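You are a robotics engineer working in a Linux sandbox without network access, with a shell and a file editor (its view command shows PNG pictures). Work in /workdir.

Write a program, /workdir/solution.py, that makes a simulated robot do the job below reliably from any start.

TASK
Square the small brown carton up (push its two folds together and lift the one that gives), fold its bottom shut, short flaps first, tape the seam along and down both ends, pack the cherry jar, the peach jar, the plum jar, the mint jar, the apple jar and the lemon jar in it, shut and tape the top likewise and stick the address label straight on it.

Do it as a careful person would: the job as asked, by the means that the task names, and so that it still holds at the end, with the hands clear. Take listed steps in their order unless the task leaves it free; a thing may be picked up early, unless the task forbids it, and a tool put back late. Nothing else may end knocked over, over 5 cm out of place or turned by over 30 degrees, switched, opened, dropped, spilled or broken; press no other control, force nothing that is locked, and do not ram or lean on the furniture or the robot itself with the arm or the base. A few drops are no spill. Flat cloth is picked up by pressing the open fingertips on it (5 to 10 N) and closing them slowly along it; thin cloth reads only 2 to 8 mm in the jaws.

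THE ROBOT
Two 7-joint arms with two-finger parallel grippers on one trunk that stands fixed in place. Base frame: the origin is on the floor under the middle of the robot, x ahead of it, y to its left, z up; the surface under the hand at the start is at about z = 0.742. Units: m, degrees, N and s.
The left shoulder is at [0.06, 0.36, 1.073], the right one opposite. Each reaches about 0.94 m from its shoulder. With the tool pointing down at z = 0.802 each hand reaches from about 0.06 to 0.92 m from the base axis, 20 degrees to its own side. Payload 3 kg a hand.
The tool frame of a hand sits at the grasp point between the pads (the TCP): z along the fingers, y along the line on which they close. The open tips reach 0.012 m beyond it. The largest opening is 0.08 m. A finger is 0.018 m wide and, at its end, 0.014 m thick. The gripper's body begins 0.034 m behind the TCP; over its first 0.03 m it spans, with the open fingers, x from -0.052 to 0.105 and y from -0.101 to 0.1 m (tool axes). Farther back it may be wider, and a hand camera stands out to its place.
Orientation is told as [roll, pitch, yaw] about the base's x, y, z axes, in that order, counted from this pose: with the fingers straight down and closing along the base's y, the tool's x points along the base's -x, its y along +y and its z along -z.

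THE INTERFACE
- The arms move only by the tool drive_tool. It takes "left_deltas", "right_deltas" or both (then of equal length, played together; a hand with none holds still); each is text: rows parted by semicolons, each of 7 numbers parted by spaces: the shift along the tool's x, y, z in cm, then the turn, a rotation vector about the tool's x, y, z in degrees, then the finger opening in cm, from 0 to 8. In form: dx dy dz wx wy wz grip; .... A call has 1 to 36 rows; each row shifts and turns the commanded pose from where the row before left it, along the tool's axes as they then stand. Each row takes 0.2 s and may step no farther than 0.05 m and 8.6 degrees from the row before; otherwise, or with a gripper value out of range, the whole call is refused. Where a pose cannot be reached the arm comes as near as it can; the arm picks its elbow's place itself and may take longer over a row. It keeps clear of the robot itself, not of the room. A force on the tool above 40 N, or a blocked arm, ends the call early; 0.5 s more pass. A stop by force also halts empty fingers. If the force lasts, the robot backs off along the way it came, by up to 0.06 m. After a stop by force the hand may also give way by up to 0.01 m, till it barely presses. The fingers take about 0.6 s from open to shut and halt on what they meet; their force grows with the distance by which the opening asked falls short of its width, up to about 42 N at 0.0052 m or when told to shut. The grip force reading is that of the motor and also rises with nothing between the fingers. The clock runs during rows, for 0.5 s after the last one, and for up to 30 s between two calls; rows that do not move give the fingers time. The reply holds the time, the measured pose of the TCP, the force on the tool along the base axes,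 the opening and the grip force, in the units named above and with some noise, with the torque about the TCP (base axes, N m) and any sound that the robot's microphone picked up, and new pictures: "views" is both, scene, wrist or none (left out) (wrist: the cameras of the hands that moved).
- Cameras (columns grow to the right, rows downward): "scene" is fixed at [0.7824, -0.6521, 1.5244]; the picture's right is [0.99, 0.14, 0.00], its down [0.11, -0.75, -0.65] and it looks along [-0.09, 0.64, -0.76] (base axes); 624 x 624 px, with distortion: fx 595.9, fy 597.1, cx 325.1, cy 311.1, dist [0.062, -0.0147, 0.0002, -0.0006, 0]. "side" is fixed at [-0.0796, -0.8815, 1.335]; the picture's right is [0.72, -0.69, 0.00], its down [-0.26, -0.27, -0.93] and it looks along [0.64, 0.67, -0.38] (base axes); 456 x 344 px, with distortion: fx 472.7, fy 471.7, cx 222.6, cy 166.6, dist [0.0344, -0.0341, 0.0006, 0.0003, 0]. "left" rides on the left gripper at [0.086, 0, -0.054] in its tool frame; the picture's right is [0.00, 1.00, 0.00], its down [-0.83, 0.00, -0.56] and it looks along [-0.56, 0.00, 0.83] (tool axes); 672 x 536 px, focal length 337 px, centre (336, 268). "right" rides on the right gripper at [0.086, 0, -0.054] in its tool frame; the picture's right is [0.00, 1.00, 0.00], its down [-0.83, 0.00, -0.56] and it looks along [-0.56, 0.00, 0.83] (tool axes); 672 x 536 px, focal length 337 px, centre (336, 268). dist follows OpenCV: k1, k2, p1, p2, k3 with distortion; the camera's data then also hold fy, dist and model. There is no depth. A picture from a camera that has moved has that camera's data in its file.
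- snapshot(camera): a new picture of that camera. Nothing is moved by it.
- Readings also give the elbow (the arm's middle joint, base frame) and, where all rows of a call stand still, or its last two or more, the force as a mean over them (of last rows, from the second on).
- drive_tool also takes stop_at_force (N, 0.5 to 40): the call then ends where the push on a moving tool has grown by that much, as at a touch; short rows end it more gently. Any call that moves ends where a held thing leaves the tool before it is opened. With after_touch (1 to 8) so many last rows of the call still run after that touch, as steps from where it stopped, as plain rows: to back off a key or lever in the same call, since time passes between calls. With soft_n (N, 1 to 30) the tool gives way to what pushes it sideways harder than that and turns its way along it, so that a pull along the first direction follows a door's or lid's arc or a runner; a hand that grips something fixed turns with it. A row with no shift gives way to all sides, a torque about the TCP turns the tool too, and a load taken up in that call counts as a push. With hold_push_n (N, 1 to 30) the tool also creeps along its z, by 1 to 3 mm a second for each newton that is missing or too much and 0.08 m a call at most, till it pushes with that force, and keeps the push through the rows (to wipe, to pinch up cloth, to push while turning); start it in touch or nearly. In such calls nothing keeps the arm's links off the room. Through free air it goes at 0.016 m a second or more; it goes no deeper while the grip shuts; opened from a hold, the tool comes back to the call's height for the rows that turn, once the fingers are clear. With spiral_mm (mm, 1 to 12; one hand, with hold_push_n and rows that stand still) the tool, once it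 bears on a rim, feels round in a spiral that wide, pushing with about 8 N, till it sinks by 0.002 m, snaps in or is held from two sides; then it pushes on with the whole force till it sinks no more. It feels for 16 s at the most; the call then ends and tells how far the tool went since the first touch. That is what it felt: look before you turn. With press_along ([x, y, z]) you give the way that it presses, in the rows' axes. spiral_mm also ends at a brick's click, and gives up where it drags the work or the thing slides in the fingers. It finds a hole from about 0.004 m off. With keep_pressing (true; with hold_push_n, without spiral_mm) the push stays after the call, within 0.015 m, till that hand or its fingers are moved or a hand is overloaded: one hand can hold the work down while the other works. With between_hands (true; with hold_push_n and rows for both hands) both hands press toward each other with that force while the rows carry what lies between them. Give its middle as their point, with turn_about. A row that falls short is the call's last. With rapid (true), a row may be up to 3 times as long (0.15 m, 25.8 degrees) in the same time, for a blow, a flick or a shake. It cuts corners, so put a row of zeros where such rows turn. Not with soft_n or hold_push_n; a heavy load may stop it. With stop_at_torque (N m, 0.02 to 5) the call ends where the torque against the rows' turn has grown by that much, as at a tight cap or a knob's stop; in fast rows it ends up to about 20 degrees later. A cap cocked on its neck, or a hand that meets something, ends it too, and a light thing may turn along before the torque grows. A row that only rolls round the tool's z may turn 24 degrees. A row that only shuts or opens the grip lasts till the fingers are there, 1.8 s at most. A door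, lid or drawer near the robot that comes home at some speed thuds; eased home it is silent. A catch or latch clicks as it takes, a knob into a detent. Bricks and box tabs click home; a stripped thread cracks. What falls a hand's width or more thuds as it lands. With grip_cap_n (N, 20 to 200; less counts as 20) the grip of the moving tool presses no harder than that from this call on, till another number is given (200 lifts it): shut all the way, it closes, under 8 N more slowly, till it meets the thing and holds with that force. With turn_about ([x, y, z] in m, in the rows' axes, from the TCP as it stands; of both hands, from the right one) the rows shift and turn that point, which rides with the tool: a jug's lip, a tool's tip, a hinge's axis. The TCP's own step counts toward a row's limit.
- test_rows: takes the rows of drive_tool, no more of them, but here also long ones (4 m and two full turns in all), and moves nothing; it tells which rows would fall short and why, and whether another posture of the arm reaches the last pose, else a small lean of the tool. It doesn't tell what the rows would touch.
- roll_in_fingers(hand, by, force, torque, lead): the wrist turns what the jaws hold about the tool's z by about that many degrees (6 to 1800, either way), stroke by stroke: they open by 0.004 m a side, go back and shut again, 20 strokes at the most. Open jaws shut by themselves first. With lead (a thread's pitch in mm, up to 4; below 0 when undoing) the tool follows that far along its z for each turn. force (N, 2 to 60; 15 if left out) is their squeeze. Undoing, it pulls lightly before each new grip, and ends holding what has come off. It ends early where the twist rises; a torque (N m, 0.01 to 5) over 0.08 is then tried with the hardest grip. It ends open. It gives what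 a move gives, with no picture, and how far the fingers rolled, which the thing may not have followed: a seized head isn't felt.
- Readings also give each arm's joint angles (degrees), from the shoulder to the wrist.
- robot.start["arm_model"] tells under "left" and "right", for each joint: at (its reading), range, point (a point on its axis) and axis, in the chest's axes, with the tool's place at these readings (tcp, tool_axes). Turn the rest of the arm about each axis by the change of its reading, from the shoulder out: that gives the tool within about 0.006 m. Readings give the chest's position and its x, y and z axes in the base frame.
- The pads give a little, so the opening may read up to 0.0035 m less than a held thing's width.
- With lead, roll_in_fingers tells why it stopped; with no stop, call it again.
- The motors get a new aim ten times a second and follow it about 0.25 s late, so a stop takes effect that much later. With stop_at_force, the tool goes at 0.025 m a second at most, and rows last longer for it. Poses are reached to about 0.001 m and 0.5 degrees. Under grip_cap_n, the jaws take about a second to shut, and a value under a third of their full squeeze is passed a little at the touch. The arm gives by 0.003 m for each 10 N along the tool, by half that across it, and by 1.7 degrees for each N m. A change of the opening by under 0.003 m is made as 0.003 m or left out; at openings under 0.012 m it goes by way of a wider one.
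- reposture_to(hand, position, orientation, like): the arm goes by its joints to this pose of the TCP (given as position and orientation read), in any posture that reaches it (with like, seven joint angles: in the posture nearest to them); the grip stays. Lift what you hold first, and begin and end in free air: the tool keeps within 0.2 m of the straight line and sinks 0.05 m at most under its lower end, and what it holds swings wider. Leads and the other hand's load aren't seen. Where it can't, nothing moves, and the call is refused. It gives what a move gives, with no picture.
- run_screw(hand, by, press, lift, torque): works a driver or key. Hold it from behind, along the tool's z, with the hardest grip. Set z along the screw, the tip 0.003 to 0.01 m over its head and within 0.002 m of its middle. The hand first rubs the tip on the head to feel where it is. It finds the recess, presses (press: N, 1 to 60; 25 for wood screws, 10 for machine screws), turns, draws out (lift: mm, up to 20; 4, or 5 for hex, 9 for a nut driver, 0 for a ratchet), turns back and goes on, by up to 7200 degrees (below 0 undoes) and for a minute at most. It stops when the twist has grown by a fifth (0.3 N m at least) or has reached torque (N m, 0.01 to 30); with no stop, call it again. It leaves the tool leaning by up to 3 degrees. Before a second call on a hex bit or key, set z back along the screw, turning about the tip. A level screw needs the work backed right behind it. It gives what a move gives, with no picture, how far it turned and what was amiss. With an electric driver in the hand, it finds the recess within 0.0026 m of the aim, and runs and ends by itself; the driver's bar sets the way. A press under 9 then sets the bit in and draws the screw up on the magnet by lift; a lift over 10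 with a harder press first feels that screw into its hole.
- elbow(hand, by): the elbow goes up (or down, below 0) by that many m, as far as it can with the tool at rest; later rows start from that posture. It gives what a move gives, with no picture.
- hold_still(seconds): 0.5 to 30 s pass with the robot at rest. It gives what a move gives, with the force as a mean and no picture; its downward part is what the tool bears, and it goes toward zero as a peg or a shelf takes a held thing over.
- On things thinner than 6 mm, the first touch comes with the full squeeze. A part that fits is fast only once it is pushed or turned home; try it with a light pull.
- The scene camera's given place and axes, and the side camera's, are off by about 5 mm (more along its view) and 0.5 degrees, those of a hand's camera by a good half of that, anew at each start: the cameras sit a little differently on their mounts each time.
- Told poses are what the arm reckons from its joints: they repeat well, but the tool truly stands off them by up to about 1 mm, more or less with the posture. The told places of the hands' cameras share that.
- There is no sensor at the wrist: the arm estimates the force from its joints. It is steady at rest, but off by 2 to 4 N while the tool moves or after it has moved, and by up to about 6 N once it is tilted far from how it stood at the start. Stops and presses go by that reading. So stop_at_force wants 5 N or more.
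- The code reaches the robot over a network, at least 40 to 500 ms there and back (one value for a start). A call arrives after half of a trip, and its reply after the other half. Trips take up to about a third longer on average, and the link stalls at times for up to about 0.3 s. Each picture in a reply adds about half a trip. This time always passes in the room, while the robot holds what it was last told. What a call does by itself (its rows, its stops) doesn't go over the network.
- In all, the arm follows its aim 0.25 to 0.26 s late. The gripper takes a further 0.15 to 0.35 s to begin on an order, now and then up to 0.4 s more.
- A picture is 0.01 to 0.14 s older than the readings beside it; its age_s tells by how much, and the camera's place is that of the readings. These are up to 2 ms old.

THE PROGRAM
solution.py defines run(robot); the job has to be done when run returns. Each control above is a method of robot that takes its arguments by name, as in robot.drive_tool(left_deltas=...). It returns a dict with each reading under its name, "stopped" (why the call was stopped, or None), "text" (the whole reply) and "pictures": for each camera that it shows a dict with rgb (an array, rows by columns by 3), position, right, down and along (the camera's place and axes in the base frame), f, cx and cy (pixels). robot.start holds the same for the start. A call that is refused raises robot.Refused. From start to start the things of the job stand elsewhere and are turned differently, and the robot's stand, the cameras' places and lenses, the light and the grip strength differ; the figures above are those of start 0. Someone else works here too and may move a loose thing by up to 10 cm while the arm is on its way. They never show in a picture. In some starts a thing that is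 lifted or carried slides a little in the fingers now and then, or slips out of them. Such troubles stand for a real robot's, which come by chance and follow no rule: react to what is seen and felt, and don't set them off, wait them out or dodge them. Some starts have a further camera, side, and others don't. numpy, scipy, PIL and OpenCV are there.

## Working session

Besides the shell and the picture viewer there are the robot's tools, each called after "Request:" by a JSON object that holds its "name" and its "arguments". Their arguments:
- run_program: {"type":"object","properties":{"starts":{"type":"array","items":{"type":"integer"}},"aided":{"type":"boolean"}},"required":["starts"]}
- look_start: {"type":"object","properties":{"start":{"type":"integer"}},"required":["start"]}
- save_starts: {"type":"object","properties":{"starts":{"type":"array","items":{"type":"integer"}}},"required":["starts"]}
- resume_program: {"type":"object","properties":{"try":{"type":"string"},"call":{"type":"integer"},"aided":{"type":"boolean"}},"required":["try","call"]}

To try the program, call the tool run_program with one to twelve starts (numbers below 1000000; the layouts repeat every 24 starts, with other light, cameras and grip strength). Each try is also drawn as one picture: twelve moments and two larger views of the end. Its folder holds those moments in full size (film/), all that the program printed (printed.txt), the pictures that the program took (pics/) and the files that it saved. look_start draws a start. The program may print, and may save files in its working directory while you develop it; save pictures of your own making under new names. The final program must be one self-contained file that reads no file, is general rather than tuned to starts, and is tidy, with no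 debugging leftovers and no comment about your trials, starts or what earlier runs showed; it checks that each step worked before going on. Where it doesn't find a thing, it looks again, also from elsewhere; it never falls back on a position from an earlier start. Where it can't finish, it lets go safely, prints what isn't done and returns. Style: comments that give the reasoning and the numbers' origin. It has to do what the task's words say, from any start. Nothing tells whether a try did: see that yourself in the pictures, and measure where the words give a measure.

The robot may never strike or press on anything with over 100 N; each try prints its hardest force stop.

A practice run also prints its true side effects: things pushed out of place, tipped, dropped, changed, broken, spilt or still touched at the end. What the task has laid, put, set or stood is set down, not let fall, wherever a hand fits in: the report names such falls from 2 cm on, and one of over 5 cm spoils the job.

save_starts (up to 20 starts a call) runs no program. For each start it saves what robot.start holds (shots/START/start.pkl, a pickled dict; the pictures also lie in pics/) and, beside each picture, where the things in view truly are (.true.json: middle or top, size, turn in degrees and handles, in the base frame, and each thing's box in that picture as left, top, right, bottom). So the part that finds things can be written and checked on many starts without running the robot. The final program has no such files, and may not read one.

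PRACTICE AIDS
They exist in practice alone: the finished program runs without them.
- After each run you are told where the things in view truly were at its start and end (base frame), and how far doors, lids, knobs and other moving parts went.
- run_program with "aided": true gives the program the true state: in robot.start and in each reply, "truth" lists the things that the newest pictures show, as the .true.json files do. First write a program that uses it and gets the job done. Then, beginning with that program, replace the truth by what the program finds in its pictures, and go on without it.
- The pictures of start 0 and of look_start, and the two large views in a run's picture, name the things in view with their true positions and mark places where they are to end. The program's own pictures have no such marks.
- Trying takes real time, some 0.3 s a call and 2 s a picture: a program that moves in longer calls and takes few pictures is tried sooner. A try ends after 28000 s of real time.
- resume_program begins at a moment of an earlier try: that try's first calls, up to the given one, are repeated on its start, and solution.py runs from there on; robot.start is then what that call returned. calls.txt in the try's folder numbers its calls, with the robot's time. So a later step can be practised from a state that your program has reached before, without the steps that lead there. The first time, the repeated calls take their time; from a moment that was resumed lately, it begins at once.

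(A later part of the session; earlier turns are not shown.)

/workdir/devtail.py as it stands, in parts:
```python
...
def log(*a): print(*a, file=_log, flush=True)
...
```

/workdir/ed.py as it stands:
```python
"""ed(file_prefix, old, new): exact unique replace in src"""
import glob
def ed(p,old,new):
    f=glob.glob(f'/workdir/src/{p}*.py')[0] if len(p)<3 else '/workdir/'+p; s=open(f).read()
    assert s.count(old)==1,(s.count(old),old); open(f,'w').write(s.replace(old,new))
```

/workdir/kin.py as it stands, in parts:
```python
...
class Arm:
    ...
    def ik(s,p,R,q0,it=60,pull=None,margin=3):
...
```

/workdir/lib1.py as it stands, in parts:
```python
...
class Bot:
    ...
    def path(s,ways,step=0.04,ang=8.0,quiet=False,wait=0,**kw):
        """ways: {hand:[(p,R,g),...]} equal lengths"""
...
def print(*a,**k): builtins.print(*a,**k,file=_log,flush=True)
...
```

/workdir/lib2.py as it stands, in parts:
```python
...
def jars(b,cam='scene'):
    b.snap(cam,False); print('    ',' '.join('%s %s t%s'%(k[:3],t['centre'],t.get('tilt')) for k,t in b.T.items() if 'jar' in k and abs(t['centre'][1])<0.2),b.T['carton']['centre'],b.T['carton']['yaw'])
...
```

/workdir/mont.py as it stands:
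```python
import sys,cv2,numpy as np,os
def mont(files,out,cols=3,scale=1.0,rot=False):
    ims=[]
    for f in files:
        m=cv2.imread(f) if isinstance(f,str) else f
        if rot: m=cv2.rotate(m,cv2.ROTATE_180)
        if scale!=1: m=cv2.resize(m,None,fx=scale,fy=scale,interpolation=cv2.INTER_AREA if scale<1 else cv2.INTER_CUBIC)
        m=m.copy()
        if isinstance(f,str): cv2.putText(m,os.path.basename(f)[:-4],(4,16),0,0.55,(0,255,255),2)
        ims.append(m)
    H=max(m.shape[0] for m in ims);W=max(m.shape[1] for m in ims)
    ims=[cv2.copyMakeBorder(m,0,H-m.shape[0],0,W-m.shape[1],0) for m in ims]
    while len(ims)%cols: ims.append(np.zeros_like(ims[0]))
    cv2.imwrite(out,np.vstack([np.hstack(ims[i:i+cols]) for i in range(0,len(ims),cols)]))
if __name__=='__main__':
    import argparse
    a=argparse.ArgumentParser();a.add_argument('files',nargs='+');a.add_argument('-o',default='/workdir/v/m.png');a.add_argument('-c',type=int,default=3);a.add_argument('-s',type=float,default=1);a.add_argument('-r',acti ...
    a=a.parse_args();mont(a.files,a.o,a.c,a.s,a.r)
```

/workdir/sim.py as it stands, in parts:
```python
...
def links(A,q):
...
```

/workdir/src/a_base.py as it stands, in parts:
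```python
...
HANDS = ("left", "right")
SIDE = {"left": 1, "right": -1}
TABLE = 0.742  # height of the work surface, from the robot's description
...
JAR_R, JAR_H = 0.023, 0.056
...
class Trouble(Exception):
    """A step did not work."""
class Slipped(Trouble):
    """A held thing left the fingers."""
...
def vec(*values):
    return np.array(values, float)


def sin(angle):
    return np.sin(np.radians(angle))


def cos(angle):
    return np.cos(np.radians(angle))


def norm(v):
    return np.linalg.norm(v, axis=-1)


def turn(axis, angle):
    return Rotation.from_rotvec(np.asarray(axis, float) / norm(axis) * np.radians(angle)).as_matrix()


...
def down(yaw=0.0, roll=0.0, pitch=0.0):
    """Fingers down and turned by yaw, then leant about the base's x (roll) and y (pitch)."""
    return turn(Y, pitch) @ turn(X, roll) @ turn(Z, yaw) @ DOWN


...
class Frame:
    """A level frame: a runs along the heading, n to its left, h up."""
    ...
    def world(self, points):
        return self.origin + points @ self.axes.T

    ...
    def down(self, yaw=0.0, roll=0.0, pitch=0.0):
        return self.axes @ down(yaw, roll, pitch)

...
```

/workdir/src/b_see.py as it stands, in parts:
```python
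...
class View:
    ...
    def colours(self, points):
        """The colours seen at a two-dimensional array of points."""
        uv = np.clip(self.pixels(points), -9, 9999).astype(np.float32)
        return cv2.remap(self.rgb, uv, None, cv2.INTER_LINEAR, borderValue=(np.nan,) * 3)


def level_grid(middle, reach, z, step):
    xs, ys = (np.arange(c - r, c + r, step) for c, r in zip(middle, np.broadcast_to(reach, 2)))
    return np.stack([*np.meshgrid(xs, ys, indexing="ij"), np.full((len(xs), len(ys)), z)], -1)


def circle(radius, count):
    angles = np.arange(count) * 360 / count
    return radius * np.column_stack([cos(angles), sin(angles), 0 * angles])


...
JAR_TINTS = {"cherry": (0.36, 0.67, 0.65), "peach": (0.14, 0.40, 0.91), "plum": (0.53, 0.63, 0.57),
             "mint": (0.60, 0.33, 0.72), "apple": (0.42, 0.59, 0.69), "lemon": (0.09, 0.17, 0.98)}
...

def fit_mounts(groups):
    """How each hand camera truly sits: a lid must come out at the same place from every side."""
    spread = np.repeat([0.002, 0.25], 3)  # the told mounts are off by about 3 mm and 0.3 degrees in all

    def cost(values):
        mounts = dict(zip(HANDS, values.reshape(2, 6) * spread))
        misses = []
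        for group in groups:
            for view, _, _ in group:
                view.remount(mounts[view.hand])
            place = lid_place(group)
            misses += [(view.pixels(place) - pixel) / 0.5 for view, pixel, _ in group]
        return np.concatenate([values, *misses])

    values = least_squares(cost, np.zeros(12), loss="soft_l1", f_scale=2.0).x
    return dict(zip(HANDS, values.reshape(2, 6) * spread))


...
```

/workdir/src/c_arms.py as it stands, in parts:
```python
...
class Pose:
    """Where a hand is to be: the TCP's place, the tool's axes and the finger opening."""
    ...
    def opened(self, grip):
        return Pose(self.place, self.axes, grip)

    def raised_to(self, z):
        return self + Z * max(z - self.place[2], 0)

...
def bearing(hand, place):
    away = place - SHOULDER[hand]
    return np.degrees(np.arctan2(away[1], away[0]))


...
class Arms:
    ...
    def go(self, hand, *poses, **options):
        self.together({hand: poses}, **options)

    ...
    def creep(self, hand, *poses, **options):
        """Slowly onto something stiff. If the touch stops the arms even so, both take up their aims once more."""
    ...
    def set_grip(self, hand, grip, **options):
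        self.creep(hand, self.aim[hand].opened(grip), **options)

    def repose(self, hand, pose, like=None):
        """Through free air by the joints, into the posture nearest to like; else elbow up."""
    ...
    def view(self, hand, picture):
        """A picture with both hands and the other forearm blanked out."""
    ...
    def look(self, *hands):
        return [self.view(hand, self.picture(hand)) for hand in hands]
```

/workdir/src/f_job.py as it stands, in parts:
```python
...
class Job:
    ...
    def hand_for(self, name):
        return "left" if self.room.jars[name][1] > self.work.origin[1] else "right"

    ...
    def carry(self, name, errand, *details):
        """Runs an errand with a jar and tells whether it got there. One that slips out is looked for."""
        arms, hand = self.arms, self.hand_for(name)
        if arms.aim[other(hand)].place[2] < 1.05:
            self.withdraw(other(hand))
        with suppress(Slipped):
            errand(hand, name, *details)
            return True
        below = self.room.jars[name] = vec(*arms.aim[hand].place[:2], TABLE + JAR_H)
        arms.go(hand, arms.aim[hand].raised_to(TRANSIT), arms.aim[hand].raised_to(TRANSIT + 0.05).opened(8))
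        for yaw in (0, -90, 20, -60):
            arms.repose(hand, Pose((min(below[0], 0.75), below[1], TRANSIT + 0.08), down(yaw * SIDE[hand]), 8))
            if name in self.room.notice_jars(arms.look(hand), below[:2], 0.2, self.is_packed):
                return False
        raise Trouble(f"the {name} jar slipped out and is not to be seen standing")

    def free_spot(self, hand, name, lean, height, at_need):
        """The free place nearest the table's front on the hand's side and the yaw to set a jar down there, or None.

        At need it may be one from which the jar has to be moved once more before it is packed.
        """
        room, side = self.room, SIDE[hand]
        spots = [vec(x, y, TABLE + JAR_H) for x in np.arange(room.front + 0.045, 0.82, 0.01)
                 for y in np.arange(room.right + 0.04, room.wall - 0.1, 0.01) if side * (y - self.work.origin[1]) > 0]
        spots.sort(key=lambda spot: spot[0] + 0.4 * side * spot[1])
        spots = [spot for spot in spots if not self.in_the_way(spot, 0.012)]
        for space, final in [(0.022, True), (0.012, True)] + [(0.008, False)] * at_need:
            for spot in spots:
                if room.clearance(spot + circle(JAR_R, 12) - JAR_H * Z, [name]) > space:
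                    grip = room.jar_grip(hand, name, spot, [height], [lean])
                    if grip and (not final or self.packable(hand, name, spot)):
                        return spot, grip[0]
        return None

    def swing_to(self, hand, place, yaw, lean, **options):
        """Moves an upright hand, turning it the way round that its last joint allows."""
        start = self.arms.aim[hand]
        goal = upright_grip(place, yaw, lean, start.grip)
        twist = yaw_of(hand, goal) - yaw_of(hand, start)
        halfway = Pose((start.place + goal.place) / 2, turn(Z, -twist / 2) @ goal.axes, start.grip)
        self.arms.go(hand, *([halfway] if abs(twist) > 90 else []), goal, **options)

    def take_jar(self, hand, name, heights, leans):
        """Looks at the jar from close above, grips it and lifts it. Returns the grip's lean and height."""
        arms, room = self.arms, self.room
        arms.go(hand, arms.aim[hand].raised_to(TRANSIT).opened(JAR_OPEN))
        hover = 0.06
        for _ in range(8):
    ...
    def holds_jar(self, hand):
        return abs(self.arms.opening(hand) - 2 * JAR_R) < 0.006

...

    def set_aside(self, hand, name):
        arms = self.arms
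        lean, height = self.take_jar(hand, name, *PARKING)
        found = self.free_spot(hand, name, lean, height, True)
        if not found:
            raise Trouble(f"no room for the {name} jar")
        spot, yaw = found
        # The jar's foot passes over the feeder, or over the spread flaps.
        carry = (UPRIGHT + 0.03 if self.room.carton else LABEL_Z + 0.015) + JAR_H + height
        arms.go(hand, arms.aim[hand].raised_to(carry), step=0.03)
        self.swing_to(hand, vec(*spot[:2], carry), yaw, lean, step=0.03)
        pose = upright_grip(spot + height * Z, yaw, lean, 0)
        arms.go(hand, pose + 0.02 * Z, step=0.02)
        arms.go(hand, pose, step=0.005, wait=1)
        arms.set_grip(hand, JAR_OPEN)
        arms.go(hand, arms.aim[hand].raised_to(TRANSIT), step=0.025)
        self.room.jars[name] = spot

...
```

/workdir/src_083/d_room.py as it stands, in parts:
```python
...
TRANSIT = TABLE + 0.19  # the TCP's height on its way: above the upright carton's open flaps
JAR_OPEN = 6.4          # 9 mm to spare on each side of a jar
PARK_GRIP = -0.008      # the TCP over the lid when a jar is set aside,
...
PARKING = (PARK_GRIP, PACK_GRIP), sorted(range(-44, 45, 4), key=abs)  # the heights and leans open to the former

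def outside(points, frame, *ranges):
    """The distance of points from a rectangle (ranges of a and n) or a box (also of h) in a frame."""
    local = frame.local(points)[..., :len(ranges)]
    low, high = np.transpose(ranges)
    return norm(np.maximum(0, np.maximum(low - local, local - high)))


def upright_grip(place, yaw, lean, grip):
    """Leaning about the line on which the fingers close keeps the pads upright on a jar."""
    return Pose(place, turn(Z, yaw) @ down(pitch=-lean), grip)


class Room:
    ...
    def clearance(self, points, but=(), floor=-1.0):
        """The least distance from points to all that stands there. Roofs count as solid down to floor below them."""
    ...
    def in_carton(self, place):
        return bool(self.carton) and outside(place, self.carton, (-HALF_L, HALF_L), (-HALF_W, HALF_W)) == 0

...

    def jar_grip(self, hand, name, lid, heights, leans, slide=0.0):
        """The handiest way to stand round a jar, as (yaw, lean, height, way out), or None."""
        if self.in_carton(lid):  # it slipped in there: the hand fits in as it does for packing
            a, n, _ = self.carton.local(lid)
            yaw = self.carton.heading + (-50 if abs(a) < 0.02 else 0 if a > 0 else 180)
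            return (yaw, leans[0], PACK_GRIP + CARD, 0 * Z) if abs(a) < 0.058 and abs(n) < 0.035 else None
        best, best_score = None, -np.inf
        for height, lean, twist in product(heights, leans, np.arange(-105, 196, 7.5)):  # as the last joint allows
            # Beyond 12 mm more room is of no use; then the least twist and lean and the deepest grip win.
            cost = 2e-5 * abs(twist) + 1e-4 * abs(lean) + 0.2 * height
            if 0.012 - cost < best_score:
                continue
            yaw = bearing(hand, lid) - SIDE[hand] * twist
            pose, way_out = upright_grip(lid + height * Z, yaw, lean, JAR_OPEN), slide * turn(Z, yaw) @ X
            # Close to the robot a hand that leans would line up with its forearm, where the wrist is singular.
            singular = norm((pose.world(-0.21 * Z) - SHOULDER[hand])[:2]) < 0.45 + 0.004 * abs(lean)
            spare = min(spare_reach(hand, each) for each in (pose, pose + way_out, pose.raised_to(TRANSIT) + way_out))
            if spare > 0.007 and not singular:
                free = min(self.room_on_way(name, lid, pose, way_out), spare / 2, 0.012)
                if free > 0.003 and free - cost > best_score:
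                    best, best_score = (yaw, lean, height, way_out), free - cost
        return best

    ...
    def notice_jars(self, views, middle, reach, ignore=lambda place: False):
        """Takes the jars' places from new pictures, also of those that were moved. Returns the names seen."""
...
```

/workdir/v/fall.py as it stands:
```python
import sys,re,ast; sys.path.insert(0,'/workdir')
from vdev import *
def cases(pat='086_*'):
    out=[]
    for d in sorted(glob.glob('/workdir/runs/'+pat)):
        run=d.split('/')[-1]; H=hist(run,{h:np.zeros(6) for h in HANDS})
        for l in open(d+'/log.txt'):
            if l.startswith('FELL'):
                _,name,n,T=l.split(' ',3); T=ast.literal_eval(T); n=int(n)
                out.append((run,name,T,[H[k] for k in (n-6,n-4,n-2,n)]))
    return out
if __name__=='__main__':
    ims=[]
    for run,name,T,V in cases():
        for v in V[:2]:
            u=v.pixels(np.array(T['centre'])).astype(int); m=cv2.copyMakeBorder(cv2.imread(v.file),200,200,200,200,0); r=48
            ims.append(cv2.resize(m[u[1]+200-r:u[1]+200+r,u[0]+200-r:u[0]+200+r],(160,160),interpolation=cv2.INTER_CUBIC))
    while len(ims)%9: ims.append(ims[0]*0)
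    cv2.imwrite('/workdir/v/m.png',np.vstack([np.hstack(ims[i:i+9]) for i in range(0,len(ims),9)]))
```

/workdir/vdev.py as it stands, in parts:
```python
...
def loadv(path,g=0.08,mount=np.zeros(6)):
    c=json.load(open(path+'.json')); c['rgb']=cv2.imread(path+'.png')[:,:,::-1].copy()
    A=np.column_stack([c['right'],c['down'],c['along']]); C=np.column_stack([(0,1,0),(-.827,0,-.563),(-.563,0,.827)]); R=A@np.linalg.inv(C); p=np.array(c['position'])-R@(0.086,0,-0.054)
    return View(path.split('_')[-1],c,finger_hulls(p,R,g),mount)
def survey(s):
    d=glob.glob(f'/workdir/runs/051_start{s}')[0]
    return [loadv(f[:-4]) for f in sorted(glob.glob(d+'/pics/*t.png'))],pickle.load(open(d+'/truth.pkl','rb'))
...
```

View /workdir/v/m.png

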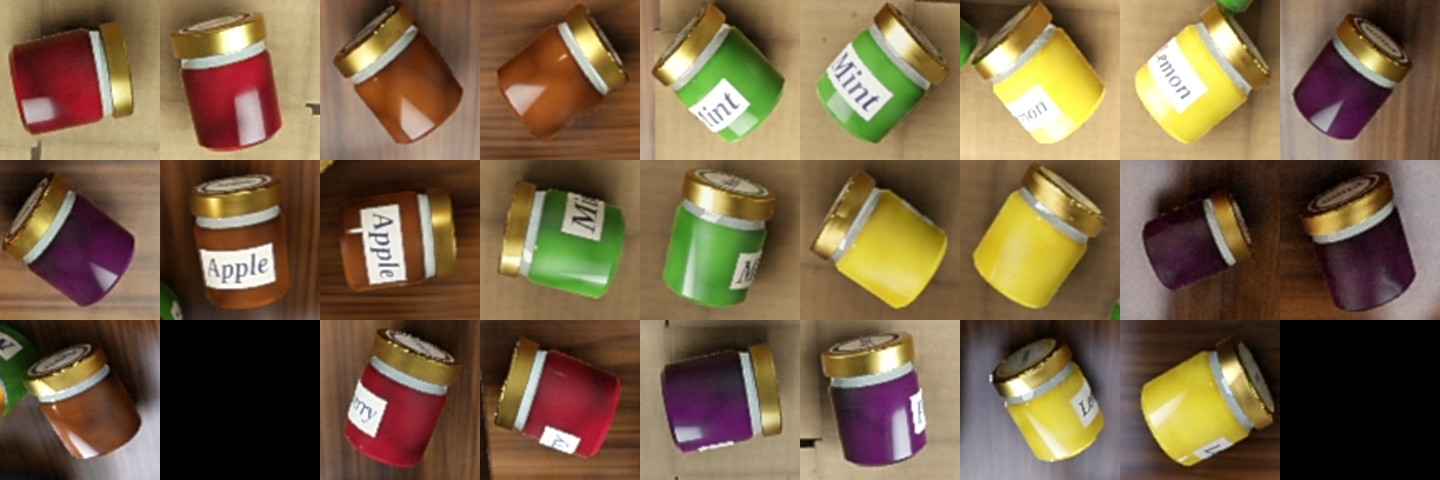

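```bash
cd /workdir && cat > v/fd.py <<'E'
import sys,time; sys.path.insert(0,'/workdir'); sys.path.insert(0,'/workdir/v')
from fall import *
def find_fallen_jar(view, middle, reach):
    # Bands over a lying jar's upper side, at their distance from its middle: foot, shoulder, neck, lid.
    bands = np.array([[(a, r * sin(angle), r * cos(angle)) for angle in range(-45, 46, 15)]
                      for a, r in ((-0.022, JAR_R), (0.008, JAR_R), (0.0145, 0.0205), (0.022, JAR_R))])
    middles = level_grid(middle, reach, TABLE + JAR_R, 0.002)
    def scores(middles, heading):
        rgb = view.colours(middles[:, None] + bands.reshape(-1, 3) @ turn(Z, heading).T).reshape(-1, 4, 7, 3) + 8
        foot, shoulder, neck, lid = (rgb / rgb.max(-1, keepdims=True)).transpose(1, 0, 2, 3)
        pale = neck.min(-1) - np.maximum(shoulder.min(-1), lid.min(-1))
        return np.nan_to_num((pale - 0.3 * norm(foot - shoulder) - 0.5 * norm(lid - (1, 0.8, 0.35))).mean(1), nan=-1)
    best=(-9,)
    for heading in range(0,360,10):
        s=np.array([scores(row,heading) for row in np.array_split(middles.reshape(-1,3),1+middles.size//60000)],object)
        s=np.concatenate(s).astype(float); k=s.argmax()
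        if s[k]>best[0]: best=(s[k],middles.reshape(-1,3)[k],heading)
    return best
if __name__=='__main__':
    ims=[]
    for run,name,T,V in cases():
        c=np.array(T['centre']); out=[]; t=time.time()
        for v in V:
            s,p,h=find_fallen_jar(v,c[:2]+0.0007,0.03); out.append('%.2f %3.0f,%3.0f h%3d'%(s,*(p-c)[:2]*1000,h))
            F=Frame(*p[:2],h,p[2]); P=F.world(np.array([[(a,0.022*sin(t),0.022*cos(t)) for a in np.arange(-.036,.036,.0005)] for t in range(-60,61,2)]))
            ims.append(np.nan_to_num(v.colours(P)).astype(np.uint8)[...,::-1])
        print(run[9:],name,' | '.join(out),'%.1fs'%(time.time()-t))
    while len(ims)%8: ims.append(ims[0]*0)
    cv2.imwrite('/workdir/v/m.png',np.vstack([np.hstack(ims[i:i+8]) for i in range(0,len(ims),8)]))
E
python3 v/fd.py
```

```text
105 cherry 0.35 -15, -7 h100 | 0.23 -25, -5 h100 | 0.42   3, -1 h100 | 0.25 -21, -7 h100 0.5s
105 apple 0.33  -3, -1 h220 | 0.42   3, -7 h210 | 0.41  -5,  1 h220 | 0.29   1, -5 h210 0.5s
105 mint 0.27 -15, 11 h230 | 0.23  -1, -1 h230 | 0.32 -15, 11 h230 | 0.18  -1, -5 h210 0.5s
105 lemon 0.30 -15, 13 h230 | 0.24  -1, -1 h220 | 0.36 -11,  7 h220 | 0.24 -23,-19 h 40 0.5s
105 plum 0.30  -1, -9 h140 | 0.31  -5,  1 h140 | 0.30   1, -7 h140 | 0.27  -5, -3 h150 0.5s
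116 apple 0.58   1,  1 h190 | 0.58   3, -5 h190 | 0.59   1,  1 h190 | 0.57   3, -7 h180 0.5s
116 mint 0.36  -5,  1 h250 | 0.28   7,  1 h250 | 0.38  -3, -1 h250 | 0.26   5,  1 h260 0.5s
116 lemon 0.39  -5,  3 h240 | 0.41   1,  1 h240 | 0.48  -3,  1 h230 | 0.40   7, -3 h230 0.5s
116 plum 0.34  -5, -5 h110 | 0.31  -5, -5 h110 | 0.34  -5, -3 h110 | 0.29  -3, -3 h110 0.5s
2 apple 0.37  -5, 17 h200 | -1.00 -29,-29 h  0 | 0.49  -5, 15 h200 | -0.13  13, 17 h310 0.7s
2 cherry 0.55   1, -1 h160 | 0.53   1,  5 h160 | 0.55   1, -1 h160 | 0.55   1,  3 h160 0.5s
2 plum 0.17  -5,  1 h110 | 0.11   1, -1 h100 | 0.22   1,  5 h100 | 0.11 -15, -3 h100 0.5s
2 lemon 0.26 -29, -7 h 30 | 0.33  -3, -3 h200 | 0.27 -11, 19 h220 | 0.24 -29,-13 h 20 0.5s
```

View /workdir/v/m.png

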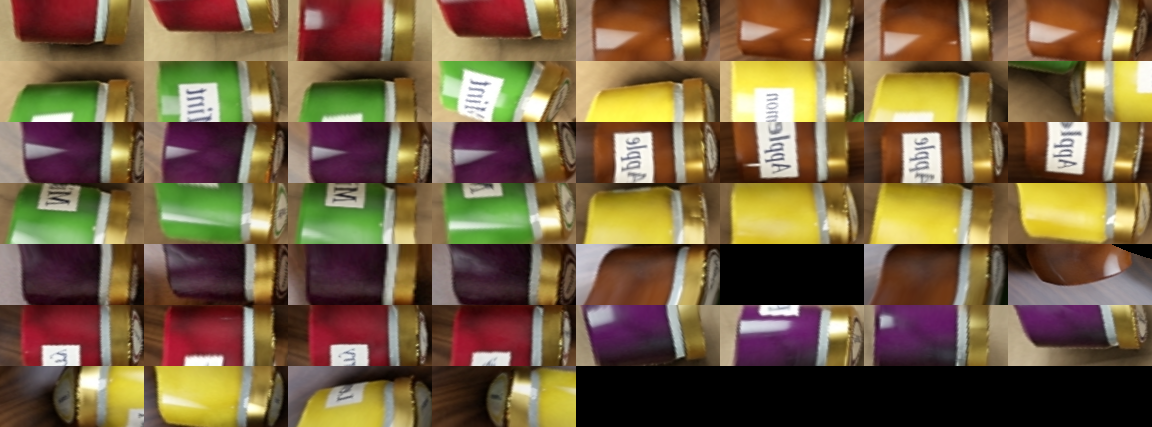

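```bash
cd /workdir && cat > v/fd.py <<'E'
import sys,time; sys.path.insert(0,'/workdir'); sys.path.insert(0,'/workdir/v')
from fall import *
def find_fallen_jar(views, name, middle, reach):
    bands = np.array([(a, r * sin(angle), r * cos(angle)) for angle in range(-75, 76, 25)
                      for a, r in ((-0.022, JAR_R), (0.008, JAR_R), (0.0145, 0.0205), (0.022, JAR_R))])
    jam = 1 - 0.93 * np.divide(JAR_TINTS[name], max(JAR_TINTS[name]))
    hues, weights = np.array([jam / jam.max(), jam / jam.max(), (0.95, 1, 0.95), (1, 0.8, 0.35)]), (1, 1, 2, 1)

    def scores(middles, heading):
        points, total = middles[:, None] + bands @ turn(Z, heading).T, 0
        for view in views:
            rgb = view.colours(points).reshape(len(middles), -1, 4, 3) + 4
            off = norm(rgb / rgb.max(-1, keepdims=True) - hues).mean(1)
            total += np.nan_to_num(np.exp(-(off @ weights)))
        return total / len(views)

    heading = 0
    for step, reach, swing, rises in ((0.003, reach, range(0, 360, 15), [0.005]), (0.002, 0.02, range(-15, 16, 5), (0, 0.004, 0.008, 0.012))):
        grids = [level_grid(middle[:2], reach, TABLE + JAR_R + rise, step).reshape(-1, 3) for rise in rises]
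        grid = np.vstack(grids); headings = heading + np.array(swing)
        found = np.array([scores(grid, each) for each in headings])
        i, j = np.unravel_index(found.argmax(), found.shape)
        heading, middle = headings[i], grid[j]
    return Frame(*middle[:2], heading, middle[2]), found.max()
if __name__=='__main__':
    ims=[]
    C=cases(); C.append(('085_start124','mint',dict(centre=[0.796,-0.126,0.772]),[loadv(f'runs/085_start124/pics/{k}_right') for k in ('086','088','091','093')]))
    for run,name,T,V in C:
        c=np.array(T['centre']); out=[]; t=time.time()
        F,s=find_fallen_jar(V,name,c[:2]+0.0007,0.18); t=time.time()-t
        G,s2=find_fallen_jar(V,name,c[:2]+(0,-0.21*np.sign(c[1])),0.15)
        for v in V:
            P=F.world(np.array([[(a,0.022*sin(t),0.022*cos(t)) for a in np.arange(-.036,.036,.0005)] for t in range(-60,61,2)]))
            ims.append(np.nan_to_num(v.colours(P)).astype(np.uint8)[...,::-1])
        print(run[9:],name,'%.2f'%s,np.round((F.origin-c)*1000),F.heading,'%.1fs'%t,'elsewhere %.2f'%s2,G.origin[:2])
    while len(ims)%8: ims.append(ims[0]*0)
    cv2.imwrite('/workdir/v/m.png',np.vstack([np.hstack(ims[i:i+8]) for i in range(0,len(ims),8)]))
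E
python3 v/fd.py
```

```text
105 cherry 0.34 [  2.  -2. -12.] 105 4.4s elsewhere 0.09 [ 0.697 -0.139]
105 apple 0.41 [-1. -2.  0.] 220 4.4s elsewhere 0.17 [ 0.685 -0.214]
105 mint 0.28 [-2. -0. -9.] 230 4.3s elsewhere 0.09 [0.65  0.069]
105 lemon 0.33 [ -1.  -1. -11.] 220 4.3s elsewhere 0.19 [0.642 0.094]
105 plum 0.28 [-1. -7.  0.] 140 4.2s elsewhere 0.20 [0.857 0.085]
116 apple 0.59 [ 1. -1.  0.] 185 4.4s elsewhere 0.21 [ 0.617 -0.186]
116 mint 0.30 [ 1. -1. -5.] 255 4.3s elsewhere 0.09 [0.817 0.11 ]
116 lemon 0.46 [ 1. -0. -7.] 235 4.2s elsewhere 0.17 [0.876 0.067]
116 plum 0.42 [-2. -3.  0.] 115 3.9s elsewhere 0.19 [0.842 0.064]
2 apple 0.20 [-0.  5.  0.] 200 4.6s elsewhere 0.19 [ 0.601 -0.148]
2 cherry 0.46 [-0. -0.  0.] 160 4.5s elsewhere 0.12 [0.547 0.229]
2 plum 0.38 [-3.  1.  0.] 100 4.2s elsewhere 0.19 [ 0.67  -0.182]
2 lemon 0.31 [-3.  4.  0.] 205 4.0s elsewhere 0.20 [ 0.9   -0.076]
124 mint 0.26 [-1. -2. -7.] 100 3.7s elsewhere 0.11 [ 0.88 -0.04]
```

```bash
cd /workdir && python3 - <<'E'
s=open('v/fd.py').read()
a=s.index('def find_fallen_jar'); b=s.index("if __name__")
s=s[:a]+'''def find_fallen_jar(views, name, middle, reach):
    bands = np.array([(a, r * sin(angle), r * cos(angle)) for angle in range(-75, 76, 25)
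                      for a, r in ((-0.022, JAR_R), (0.008, JAR_R), (0.0145, 0.0205), (0.022, JAR_R))])
    jam = 1 - 0.93 * np.divide(JAR_TINTS[name], max(JAR_TINTS[name]))
    hues = np.array([jam / jam.max(), jam / jam.max(), (1, 1, 1), (1, 0.8, 0.35)])
    middles = level_grid(middle[:2], reach, TABLE + JAR_R + 0.005, 0.0025).reshape(-1, 3)
    headings = range(0, 360, 10)
    scores = np.zeros((len(headings), len(middles)))
    for (index, heading), view in product(enumerate(headings), views):
        rgb = view.colours(middles[:, None] + bands @ turn(Z, heading).T).reshape(len(middles), -1, 4, 3) + 4
        rgb /= rgb.max(-1, keepdims=True)
        _, shoulder, neck, lid = rgb.min(-1).mean(1).T
        scores[index] += np.nan_to_num(np.maximum(neck - np.maximum(shoulder, lid), 0) * np.exp(-norm(rgb - hues).mean(1).sum(1)))
    index, best = np.unravel_index(scores.argmax(), scores.shape)
    return Frame(*middles[best, :2], headings[index], middles[best, 2]), scores.max() / len(views)
'''+s[b:]
s=s.replace("%.2f'%s,","%.3f'%s,").replace("elsewhere %.2f","elsewhere %.3f")
open('v/fd.py','w').write(s)
E
python3 v/fd.py
```

```text
105 cherry 0.127 [ 1. -4. -7.] 100 13.8s elsewhere 0.013 [ 0.518 -0.098]
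105 apple 0.181 [-4.  1.  5.] 220 14.1s elsewhere 0.021 [ 0.6555 -0.225 ]
105 mint 0.109 [-4.  1. -4.] 230 13.7s elsewhere 0.035 [0.642 0.097]
105 lemon 0.142 [-2. -2. -6.] 220 14.0s elsewhere 0.080 [0.644 0.096]
105 plum 0.087 [-2. -7.  5.] 140 14.1s elsewhere 0.027 [ 0.8565 -0.087 ]
116 apple 0.301 [1. 1. 5.] 190 14.8s elsewhere 0.028 [ 0.7245 -0.2135]
116 mint 0.114 [ 1.  1. -8.] 260 13.8s elsewhere 0.012 [0.7485 0.3045]
116 lemon 0.177 [ 1. -2. -6.] 240 13.9s elsewhere 0.032 [ 0.6895 -0.011 ]
116 plum 0.177 [-7. -4.  5.] 110 12.8s elsewhere 0.020 [0.8975 0.0945]
2 apple 0.093 [-4.  8.  5.] 200 16.1s elsewhere 0.034 [ 0.553 -0.175]
2 cherry 0.252 [-2.  1.  5.] 160 13.4s elsewhere 0.007 [0.659  0.2555]
2 plum 0.142 [-2.  1. -7.] 100 13.1s elsewhere 0.098 [ 0.6725 -0.1905]
2 lemon 0.135 [-122.    1.    5.] 190 13.1s elsewhere 0.050 [ 0.9035 -0.0725]
124 mint 0.108 [-2. -4. -2.] 100 13.2s elsewhere 0.022 [ 0.8785 -0.0435]
```

```bash
cd /workdir && cut -c1-200 sim.py | head -90
```

```text
"""offline kinematic stand-in for the robot: postures, reach, arm-arm and arm-wall clearance"""
import numpy as np, kin
from kin import Rot,Arm,rot
from scipy.spatial import cKDTree
R0=np.diag([-1.,1,-1])
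def boxpts(x,y,z,d=0.008):
    g=[np.linspace(a,b,max(2,int((b-a)/d)+1)) for a,b in(x,y,z)]
    P=np.stack(np.meshgrid(*g,indexing='ij'),-1).reshape(-1,3)
    on=np.zeros(len(P),bool)
    for i in range(3): on|=(P[:,i]==g[i][0])|(P[:,i]==g[i][-1])
    return P[on]
def _body():
    B=boxpts((-.031,.031),(-.1,.1),(-.1,-.034)); B[:,0]*=np.interp(abs(B[:,1]),[0.03,0.1],[1,0.65])
    a=np.linspace(0,6.28,24); W=np.array([[.045*np.cos(t),.045*np.sin(t),z] for t in a for z in np.arange(-.2,-.1,.012)])
    return np.vstack([B,boxpts((-.052,-.028),(-.016,.016),(-.077,-.04)),boxpts((.079,.105),(-.013,.013),(-.075,-.049)),boxpts((.03,.08),(-.01,.01),(-.085,-.07)),W])
BODY=_body()
def fingers(g):
    F=boxpts((-.009,.009),(0,1),(-.034,.012),0.006); F=F[(F[:,1]==0)|(F[:,1]==1)]; F[:,1]=g/2+F[:,1]*np.interp(F[:,2],[-.02,.008],[.026,.014])
    return np.vstack([F,F*[1,-1,1]])
def links(A,q):
    p,R,P,Ax=A.fk(q,True); S=[]
    for a,b,r in((1,2,.06),(2,3,.06)):
        for t in np.linspace(0,1,7): S.append([*(P[a]+(P[b]-P[a])*t),r])
    sg=1 if A.h=='right' else -1; f=-sg*Ax[4]; y=Ax[5]*sg
    for k in(-.055,0,.055): S.append([*(P[3]+Ax[3]*k),.055])
    for t,k,r in((.34,0,.058),(.3,0,.058),(.25,0,.058),(.2,.02,.055),(.15,.05,.045),(.1,.075,.04),(.05,.085,.042),(0,.08,.05),(0,.04,.048),(0,0,.048)): S.append([*(P[4]+f*t+y*k),r])
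    for t in(.03,.07,.11,.14): S.append([*(P[6]-R[:,2]*t),.047])
    return np.array(S),p,R,P
class Fake:
    def __init__(s,start=kin.S,wall=0.53,q=None):
        s.A={h:Arm(h,start) for h in('left','right')}; s.q={h:np.array(q[h] if q else start[h+'_joint angles'],float) for h in s.A}
        s.g={h:0.08 for h in s.A}; s.cmd={h:s.A[h].fk(s.q[h]) for h in s.A}; s.wall=wall; s.start=s.reply(); s.extra=None; s.env=None; s.n=0; s.verbose=True
    def reply(s):
        r={'stopped':None,'text':'','clock':0,'pictures':{}}
        for h in s.A:
            p,R=s.cmd[h]; r[h+'_position']=list(np.round(p,4)); r[h+'_orientation']=list(Rot.from_matrix(R@R0.T).as_euler('xyz',degrees=True))
            r[h+'_wrist_force']=r[h+'_torque']=[0,0,0]; r[h+'_opening']=s.g[h]; r[h+'_grip_force']=23; r[h+'_joint angles']=list(s.q[h]); r[h+'_elbow']=list(s.A[h].fk(s.q[h],True)[2][3])
        return r
    def measure(s,m):
        L={h:links(s.A[h],s.q[h]) for h in s.A}; H={h:np.vstack([BODY,fingers(s.g[h])])@L[h][2].T+L[h][1] for h in s.A}
        if s.extra is not None: H['left']=np.vstack([H['left'],s.extra@L['left'][2].T+L['left'][1]])
        l,r=L['left'][0],L['right'][0]
        d=min((np.linalg.norm(l[:,None,:3]-r[None,:,:3],axis=2)-l[:,3:]-r[:,3]).min(),(cKDTree(H['left']).query(r[:,:3])[0]-r[:,3]).min(),(cKDTree(H['right']).query(l[:,:3])[0]-l[:,3]).min(),cKDTree(H
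        v={'arms':d,'wall':s.wall-max((l[7:,1]+l[7:,3]).max(),H['left'][:,1].max())}
        for h in s.A:
            v[h[0]+'lim']=np.minimum(s.q[h]-s.A[h].lim[:,0],s.A[h].lim[:,1]-s.q[h]).min()/1000; v[h[0]+'q4']=s.q[h][3]/1000; v[h[0]+'q6']=s.q[h][5]/1000
            v[h[0]+'z']=min(H[h][:len(BODY),2].min(),(L[h][0][:,2]-L[h][0][:,3]).min())-0.742
            if s.env: v[h[0]+'env']=s.env(H[h][:len(BODY)])
        for k in v: m[k]=min(m.get(k,9),v[k])
    def say(s,m,tag):
        s.n+=1
        if s.verbose: print('%3d'%s.n,tag,' '.join('%s %d'%(k,v*1000) for k,v in m.items() if k in('arms','wall') or (k[0] in tag and v<{'lim':.012,'q4':.055,'q6':.012,'z':.08,'env':.02}[k[1:]])),*[h[
    def drive_tool(s,left_deltas=None,right_deltas=None,**k):
        rows={h:[[float(v) for v in r.split()] for r in d.split(';')] for h,d in(('left',left_deltas),('right',right_deltas)) if d}; m={}; bad=''
        for i in range(len(next(iter(rows.values())))):
            for h in rows:
                r=rows[h][i]; p,R=s.cmd[h]
                for t in(.5,1):
                    c=(p+R@np.array(r[:3])/100*t,R@Rot.from_rotvec(np.array(r[3:6])*t,degrees=True).as_matrix())
                    s.q[h],ok=s.A[h].ik(*c,s.q[h])
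                s.cmd[h]=c; s.g[h]=r[6]/100
                if not ok and h not in bad: bad+=' FAIL %s ROW %d'%(h,i)
            s.measure(m)
        s.say(m,''.join(h[0] for h in rows)+bad.upper()); return s.reply()
    def elbow(s,hand,by):
        A=s.A[hand]; q=s.q[hand]; z0=A.fk(q,True)[2][3][2]; m={}
        for _ in range(150):
            p,R,P,Ax=A.fk(q,True); n=np.linalg.svd(np.vstack([np.cross(Ax,p-P).T,Ax.T]))[2][-1]
            c=[A.ik(*s.cmd[hand],q+sg*2*n)[0] for sg in(1,-1)]; zs=[A.fk(x,True)[2][3][2]*np.sign(by) for x in c]; i=int(np.argmax(zs))
            if zs[i]<=P[3][2]*np.sign(by)+1e-5 or abs(P[3][2]-z0)>=abs(by): break
            q=c[i]
        s.q[hand]=q; s.measure(m); s.say(m,hand[0]+' ELBOW'); return s.reply()
    def reposture_to(s,hand,position,orientation,like):
        c=(np.array(position),kin.rpy(*orientation)); q,ok=s.A[hand].ik(*c,np.array(like,float),pull=np.array(like,float)); q0=s.q[hand]; m={}
        for t in np.linspace(0,1,10): s.q[hand]=q0+(q-q0)*t; s.measure(m)
        s.cmd[hand]=c; s.say(m,hand[0]+' REPOST'+('' if ok else ' FAIL')); return s.reply()
    def hold_still(s,seconds): return s.reply()
    def snapshot(s,camera): return {'pictures':{camera:None}}

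GUN=np.vstack([boxpts((-.11,.015),(-.011,.011),(-.018,.018)),boxpts((.0,.125),(-.045,.015),(.022,.028)),np.array([[.081+.051*np.cos(t),-.023+.051*np.sin(t),z] for t in np.linspace(0,6.28,30) for z in(
_c,_s=np.cos(np.radians(17)),np.sin(np.radians(17)); GUN=(GUN-[0,0,.011])@np.array([[_c,0,_s],[0,1,0],[-_s,0,_c]])
def clear(ql,qr,extra=None,g=(0.022,0.08)):
    f=Fake(q={'left':ql,'right':qr}); f.extra=extra; f.g={'left':g[0],'right':g[1]}; m={}; f.measure(m); return round(m['arms']*1000),round(m['wall']*1000)
def why(ql,qr,g=(0.08,0.08),extra=None):
    A={h:Arm(h) for h in('left','right')}; q={'left':np.array(ql,float),'right':np.array(qr,float)}; g=dict(zip(A,g))
    L={h:links(A[h],q[h]) for h in A}; T={h:np.vstack([BODY,fingers(g[h])]) for h in A}
    if extra is not None: T['left']=np.vstack([T['left'],extra])
    H={h:T[h]@L[h][2].T+L[h][1] for h in A}; l,r=L['left'][0],L['right'][0]
    D=np.linalg.norm(l[:,None,:3]-r[None,:,:3],axis=2)-l[:,3:]-r[:,3]; print('link-link %d'%(D.min()*1000),np.unravel_index(D.argmin(),D.shape),end='; ')
    for a,b,S in(('left','right',r),('right','left',l)):
```

```bash
cd /workdir && cat > /tmp/t.py <<'E'
import sys; sys.path.insert(0,'/workdir')
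from vdev import *
import sim,kin
for h in ('left','right'):
  A=sim.Arm(h); print(h,A.lim.T)
  for like in ((50, 32, 0, 135, -120, 85, -14),(30,40,20,135,-120,70,-20),(-30,50,60,135,100,60,-200),(-40,70,70,135,70,50,-150)):
    print(like)
    for y in (0.12,0.2,0.3,0.4,0.5):
      out=[]
      for lean in (-65,-80):
        for z in (0.776,0.93):
          P=upright_grip(vec(0.585,y*SIDE[h],z),180,lean,0)
          q,ok=A.ik(P.place,P.axes,np.array(like,float),pull=np.array(like,float)); L=sim.links(A,q)[0]
          out.append(('' if ok else 'FAIL')+','.join('%d'%v for v in q)+' w%d'%(1000*((L[7:,1]*SIDE[h]+L[7:,3]).max()-y)))
      print('  ',y,' | '.join(out))
  break
E
python3 /tmp/t.py
```

```text
left [[-164.  -99. -164.    6. -164.  -33. -209.]
 [ 164.   99.  164.  174.  164.  179.  119.]]
(50, 32, 0, 135, -120, 85, -14)
   0.12 35,34,-3,128,-142,49,-9 w204 | 37,11,-8,135,-135,36,-23 w266 | 40,39,-5,130,-142,70,-3 w172 | 40,14,-7,139,-141,57,-14 w248
   0.2 31,32,-8,134,-154,51,-1 w151 | 33,7,-13,140,-148,34,-15 w215 | 37,38,-10,137,-151,72,3 w124 | 36,10,-13,146,-152,57,-8 w199
   0.3 FAIL87,67,-60,136,-161,40,54 w31 | -77,29,80,146,-161,41,-40 w310 | 43,40,-26,141,-160,73,16 w102 | FAIL101,59,-77,147,-161,43,49 w39
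   0.4 FAIL91,96,-54,142,-161,55,85 w49 | FAIL-106,96,76,148,-161,47,-112 w369 | 62,63,-48,142,-160,73,44 w46 | FAIL97,96,-67,151,-161,55,87 w49
   0.5 FAIL73,96,-55,140,-161,67,78 w35 | -110,78,76,138,-160,26,-101 w294 | 61,83,-53,139,-160,78,63 w46 | FAIL79,96,-67,150,-161,72,85 w43
(30, 40, 20, 135, -120, 70, -20)
   0.12 18,35,11,129,-144,54,-16 w249 | 17,11,11,135,-135,39,-26 w285 | 25,39,8,131,-146,75,-9 w218 | 20,14,11,140,-142,60,-18 w272
   0.2 13,31,7,135,-155,54,-9 w200 | 13,7,6,140,-148,36,-18 w229 | 20,37,3,138,-155,76,-3 w169 | 16,10,6,146,-153,59,-11 w218
   0.3 FAIL87,65,-60,136,-161,40,52 w29 | -77,29,80,146,-161,41,-40 w310 | 42,40,-25,142,-160,73,15 w103 | FAIL92,30,-75,149,-161,53,21 w79
   0.4 FAIL90,96,-54,142,-161,55,84 w50 | FAIL-106,96,76,148,-161,47,-112 w369 | 62,63,-48,142,-160,73,44 w46 | FAIL97,96,-67,151,-161,55,87 w49
   0.5 FAIL73,96,-55,140,-161,67,78 w35 | -109,77,77,138,-161,26,-99 w293 | 61,83,-53,139,-160,78,63 w46 | FAIL79,96,-67,150,-161,72,85 w43
(-30, 50, 60, 135, 100, 60, -200)
   0.12 FAIL110,96,-59,115,132,5,-206 w10 | FAIL105,65,-75,146,-7,-30,-102 w124 | FAIL109,96,-59,111,138,-4,-206 w3 | FAIL114,96,-81,145,-15,-30,-61 w129
   0.2 FAIL110,96,-59,122,133,10,-206 w-13 | FAIL100,53,-73,153,5,-30,-125 w88 | FAIL123,96,-56,130,161,3,-206 w0 | FAIL-62,-96,108,131,132,8,-206 w-15
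   0.3 FAIL108,96,-60,129,134,16,-206 w-45 | FAIL-64,-96,103,142,127,29,-206 w-29 | FAIL124,96,-54,139,161,9,-206 w-33 | FAIL-47,-96,117,152,161,15,-206 w-13
   0.4 FAIL-67,57,42,136,-32,-30,-206 w304 | FAIL-71,-96,102,144,126,33,-206 w-66 | FAIL102,96,-59,129,138,7,-206 w-98 | FAIL-41,-96,123,163,161,21,-206 w-50
   0.5 FAIL-81,68,41,129,-49,-30,-206 w270 | FAIL-89,37,62,148,-22,-30,-206 w177 | FAIL116,96,-53,150,161,20,-206 w-123 | FAIL-40,-96,128,171,161,26,-206 w-107
(-40, 70, 70, 135, 70, 50, -150)
   0.12 FAIL-57,96,55,136,161,77,-72 w564 | FAIL-64,96,65,148,161,82,-82 w584 | FAIL-50,96,57,133,161,86,-71 w543 | FAIL-60,96,68,145,161,86,-83 w573
   0.2 FAIL-70,96,55,139,161,69,-77 w516 | FAIL-79,96,64,151,161,73,-85 w528 | -64,93,54,138,156,77,-71 w504 | FAIL-75,96,67,150,161,75,-85 w524
   0.3 FAIL-101,96,54,139,161,50,-106 w462 | FAIL-105,96,59,153,161,56,-112 w450 | -84,96,54,139,149,59,-75 w432 | FAIL-103,96,64,149,161,51,-110 w455
   0.4 FAIL-88,62,64,138,161,44,-50 w348 | FAIL88,58,-81,148,161,48,70 w47 | -96,93,56,136,145,44,-71 w368 | FAIL-100,57,78,148,161,46,-48 w335
   0.5 -89,65,56,130,161,32,-52 w273 | -91,24,71,138,161,26,-13 w150 | -105,94,60,128,140,28,-66 w289 | -108,70,76,140,160,30,-59 w283
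```

```bash
cd /workdir && python3 - <<'E'
from ed import ed
ed('b','''def fit_mounts(groups):''','''def find_fallen_jar(views, name, middle, reach):
    """A jar on its side shows a pale neck between its jam and its golden lid. Returns its Frame, lid ahead, or None."""
    # Four bands over its upper half, each at a distance from its middle and with a radius: foot, shoulder, neck, lid.
    bands = np.array([(a, r * sin(angle), r * cos(angle)) for angle in range(-75, 76, 25)
                      for a, r in ((-0.022, JAR_R), (0.008, JAR_R), (0.0145, 0.0205), (0.022, JAR_R))])
    jam = 1 - 0.93 * np.divide(JAR_TINTS[name], max(JAR_TINTS[name]))  # the ring's colour, but deeper
    hues = np.array([jam / jam.max(), jam / jam.max(), (1, 1, 1), (1, 0.8, 0.35)])
    z = TABLE + JAR_R + 0.005  # it lies on the table or on the flat carton
    middles, headings = level_grid(middle[:2], reach, z, 0.003).reshape(-1, 3), range(0, 360, 10)
    scores = np.zeros((len(headings), len(middles)))
    for (index, heading), view in product(enumerate(headings), views):
        rgb = view.colours(middles[:, None] + bands @ turn(Z, heading).T).reshape(len(middles), -1, 4, 3) + 4
        rgb /= rgb.max(-1, keepdims=True)
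        _, shoulder, neck, lid = rgb.min(-1).mean(1).T
        paler = np.maximum(neck - np.maximum(shoulder, lid), 0)
        scores[index] += np.nan_to_num(paler * np.exp(-norm(rgb - hues).mean(1).sum(1))) / len(views)
    index, best = np.unravel_index(scores.argmax(), scores.shape)
    return Frame(*middles[best, :2], headings[index], z) if scores.max() > 0.055 else None  # a jar gives 0.1 to 0.3


def fit_mounts(groups):''')
ed('d','''    def jar_grip(self, hand, name, lid, heights, leans, slide=0.0):''','''    def jar_grip(self, hand, name, lid, heights, leans, slide=0.0, twists=TWISTS):''')
ed('d','''        for height, lean, twist in product(heights, leans, np.arange(-105, 196, 7.5)):  # as the last joint allows
''','''        for height, lean, twist in product(heights, leans, twists):
''')
ed('d','''

def outside(points''','''TWISTS = np.arange(-105, 196, 7.5)  # the hand's yaws against its arm that the last joint allows


def outside(points''')
ed('f','''        """Runs an errand with a jar and tells whether it got there. One that slips out is looked for."""
''','''        """Runs an errand with a jar and tells whether it got there. One that slips out is found and stood up."""
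''')
ed('f','''            return True
        below = self.room.jars[name] = vec(*arms.aim[hand].place[:2], TABLE + JAR_H)
        arms.go(hand, arms.aim[hand].raised_to(TRANSIT), arms.aim[hand].raised_to(TRANSIT + 0.05).opened(8))
        for yaw in (0, -90, 20, -60):
            arms.repose(hand, Pose((min(below[0], 0.75), below[1], TRANSIT + 0.08), down(yaw * SIDE[hand]), 8))
            if name in self.room.notice_jars(arms.look(hand), below[:2], 0.2, self.is_packed):
                return False
        raise Trouble(f"the {name} jar slipped out and is not to be seen standing")
''','''            return True
        for _ in range(4):
            fallen = self.look_below(hand, name)
            if not fallen:
                return False
            with suppress(Slipped):
                self.stand_up(hand, name, fallen)
        raise Trouble(f"the {name} jar does not get back on its foot")

    def look_below(self, hand, name):
        """Finds a jar that has left the hand. Returns its Frame if it lies on its side."""
        arms, views = self.arms, []
        below = self.room.jars[name] = vec(*arms.aim[hand].place[:2], TABLE + JAR_H)
        arms.go(hand, arms.aim[hand].raised_to(TRANSIT), arms.aim[hand].raised_to(TRANSIT + 0.05).opened(8))
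        for yaw in (0, -90, 20, -60):
            arms.repose(hand, Pose((min(below[0], 0.75), below[1], TRANSIT + 0.08), down(yaw * SIDE[hand]), 8))
            views += arms.look(hand)
            if name in self.room.notice_jars(views[-1:], below[:2], 0.2, self.is_packed):
                return None
        fallen = find_fallen_jar(views, name, below, 0.2)
        if not fallen or self.room.in_carton(fallen.origin):
            raise Trouble(f"the {name} jar slipped out and is lost or out of reach")
        return fallen

    def stand_up(self, hand, name, fallen):
        """Grips a fallen jar with the camera at its lid's end, and leans back by 70 degrees.

        Any more would put the hand on the table. It is enough: a jar settles upright from a tilt of up to 39.
        """
        arms, room = self.arms, self.room
        depth, height = -0.028, -0.015  # the TCP under a standing jar's lid, at the grip and at the setting down

        def over(jar):
            return vec(*jar.at(0.008, 0)[:2], TABLE + JAR_H)

        # Where the last joint falls short, the jaws turn the jar into line.
        twist = (SIDE[hand] * (bearing(hand, fallen.origin) - fallen.heading) - 45) % 360 - 135
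        for lean in (20, 25, 15, 10, 5):
            grip = room.jar_grip(hand, name, over(fallen), [depth], [lean], twists=[np.clip(twist, -112, 202)])
            if grip and self.free_spot(hand, name, lean - 70, height, True):
                break
        else:
            raise Trouble(f"there is no room to stand the {name} jar up")
        self.swing_to(hand, over(fallen) + 0.1 * Z, grip[0], lean, wait=1)
        fallen = find_fallen_jar(arms.look(hand), name, fallen.origin, 0.03)
        if fallen:
            pose = upright_grip(over(fallen) + depth * Z, grip[0], lean, JAR_OPEN + 0.6)
            arms.go(hand, pose + 0.05 * Z, pose + 0.01 * Z, step=0.012)
            arms.creep(hand, pose)
            arms.set_grip(hand, 0, grip_cap_n=200)
            if self.holds_jar(hand):
                return self.set_down(hand, name, lean - 70, height)
            arms.set_grip(hand, JAR_OPEN)
''')
ed('f','''    def set_aside(self, hand, name):
        arms = self.arms
        lean, height = self.take_jar(hand, name, *PARKING)
        found = self.free_spot(hand, name, lean, height, True)
''','''    def set_aside(self, hand, name):
        self.set_down(hand, name, *self.take_jar(hand, name, *PARKING))

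    def set_down(self, hand, name, lean, height):
        arms = self.arms
        found = self.free_spot(hand, name, lean, height, True)
''')
ed('f','''        arms.go(hand, pose + 0.02 * Z, step=0.02)
        arms.go(hand, pose, step=0.005, wait=1)
''','''        arms.go(hand, pose + 0.02 * Z, pose + 0.01 * Z, step=0.02)
        arms.creep(hand, pose)
''')
E
cat > exp_fall2.py <<'E'
if not src: job.survey()
room=job.room
rng=np.random.default_rng(int(abs(job.flat.origin[1])*1e5))
def drop(hand,name):
    job.take_jar(hand,name,[PARK_GRIP],[0])
    old=room.jars[name]
    arms.go(hand,arms.aim[hand].raised_to(TRANSIT))
    for _ in range(300):
        at=old+vec(*rng.uniform(-.06,.06,2),0); lean=rng.choice([-50,50]); tw=rng.uniform(-105,195)
        if hand=='left' and 30<abs(tw)<150: continue
        g=room.jar_grip(hand,name,at,[0.03],[lean],twists=[tw])
        if g and at[0]>room.front+0.06 and room.clearance(at+circle(JAR_R,12)-JAR_H*Z,[name])>0.01: break
    yaw=g[0]
    job.swing_to(hand,vec(*at[:2],TRANSIT),yaw,0)
    arms.go(hand,upright_grip(vec(*at[:2],TABLE+0.13),yaw,lean,0),upright_grip(vec(*at[:2],TABLE+0.068),yaw,lean,0),wait=1)
    arms.set_grip(hand,8); raise Slipped(name)
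_ff=find_fallen_jar
def ff(*a):
    f=_ff(*a); log("  FALLEN",a[1],f and f.pose,P.T[a[1]+" jar"]["centre"],P.T[a[1]+" jar"]["tilt"]); return f
Job.survey.__globals__["find_fallen_jar"]=ff
for k,name in enumerate(rng.permutation(list(room.jars))):
    name=str(name); log("== CASE",name)
    try:
        job.carry(name,drop); log("DONE",name,room.jars[name],P.T[name+" jar"]["centre"],P.T[name+" jar"]["tilt"])
    except Trouble as e:
        hand=job.hand_for(name); log("skip",name,e); arms.go(hand,arms.aim[hand].opened(8).raised_to(1.0))
raise Trouble("done")
E
awk 'length>120 {print FILENAME FNR": "$0}' src/*.py; EXP=exp_fall2.py ./mk 0
python3 - <<'E'
import sys; sys.path.insert(0,'/workdir')
from vdev import *
for hand in HANDS:
  for hd in (0,50,100,180,270):
    f=Frame(0.7,0.2*SIDE[hand],hd,0); tw=(SIDE[hand]*(bearing(hand,f.origin)-f.heading)-45)%360-135; print(hand,hd,round(tw),round((bearing(hand,f.origin)-SIDE[hand]*tw-hd)%360),end='; ')
E
```

```text
left 0 166 180; left 50 116 180; left 100 66 180; left 180 -14 180; left 270 -104 180; right 0 166 180; right 50 216 180; right 100 -94 180; right 180 -14 180; right 270 76 180; 
```

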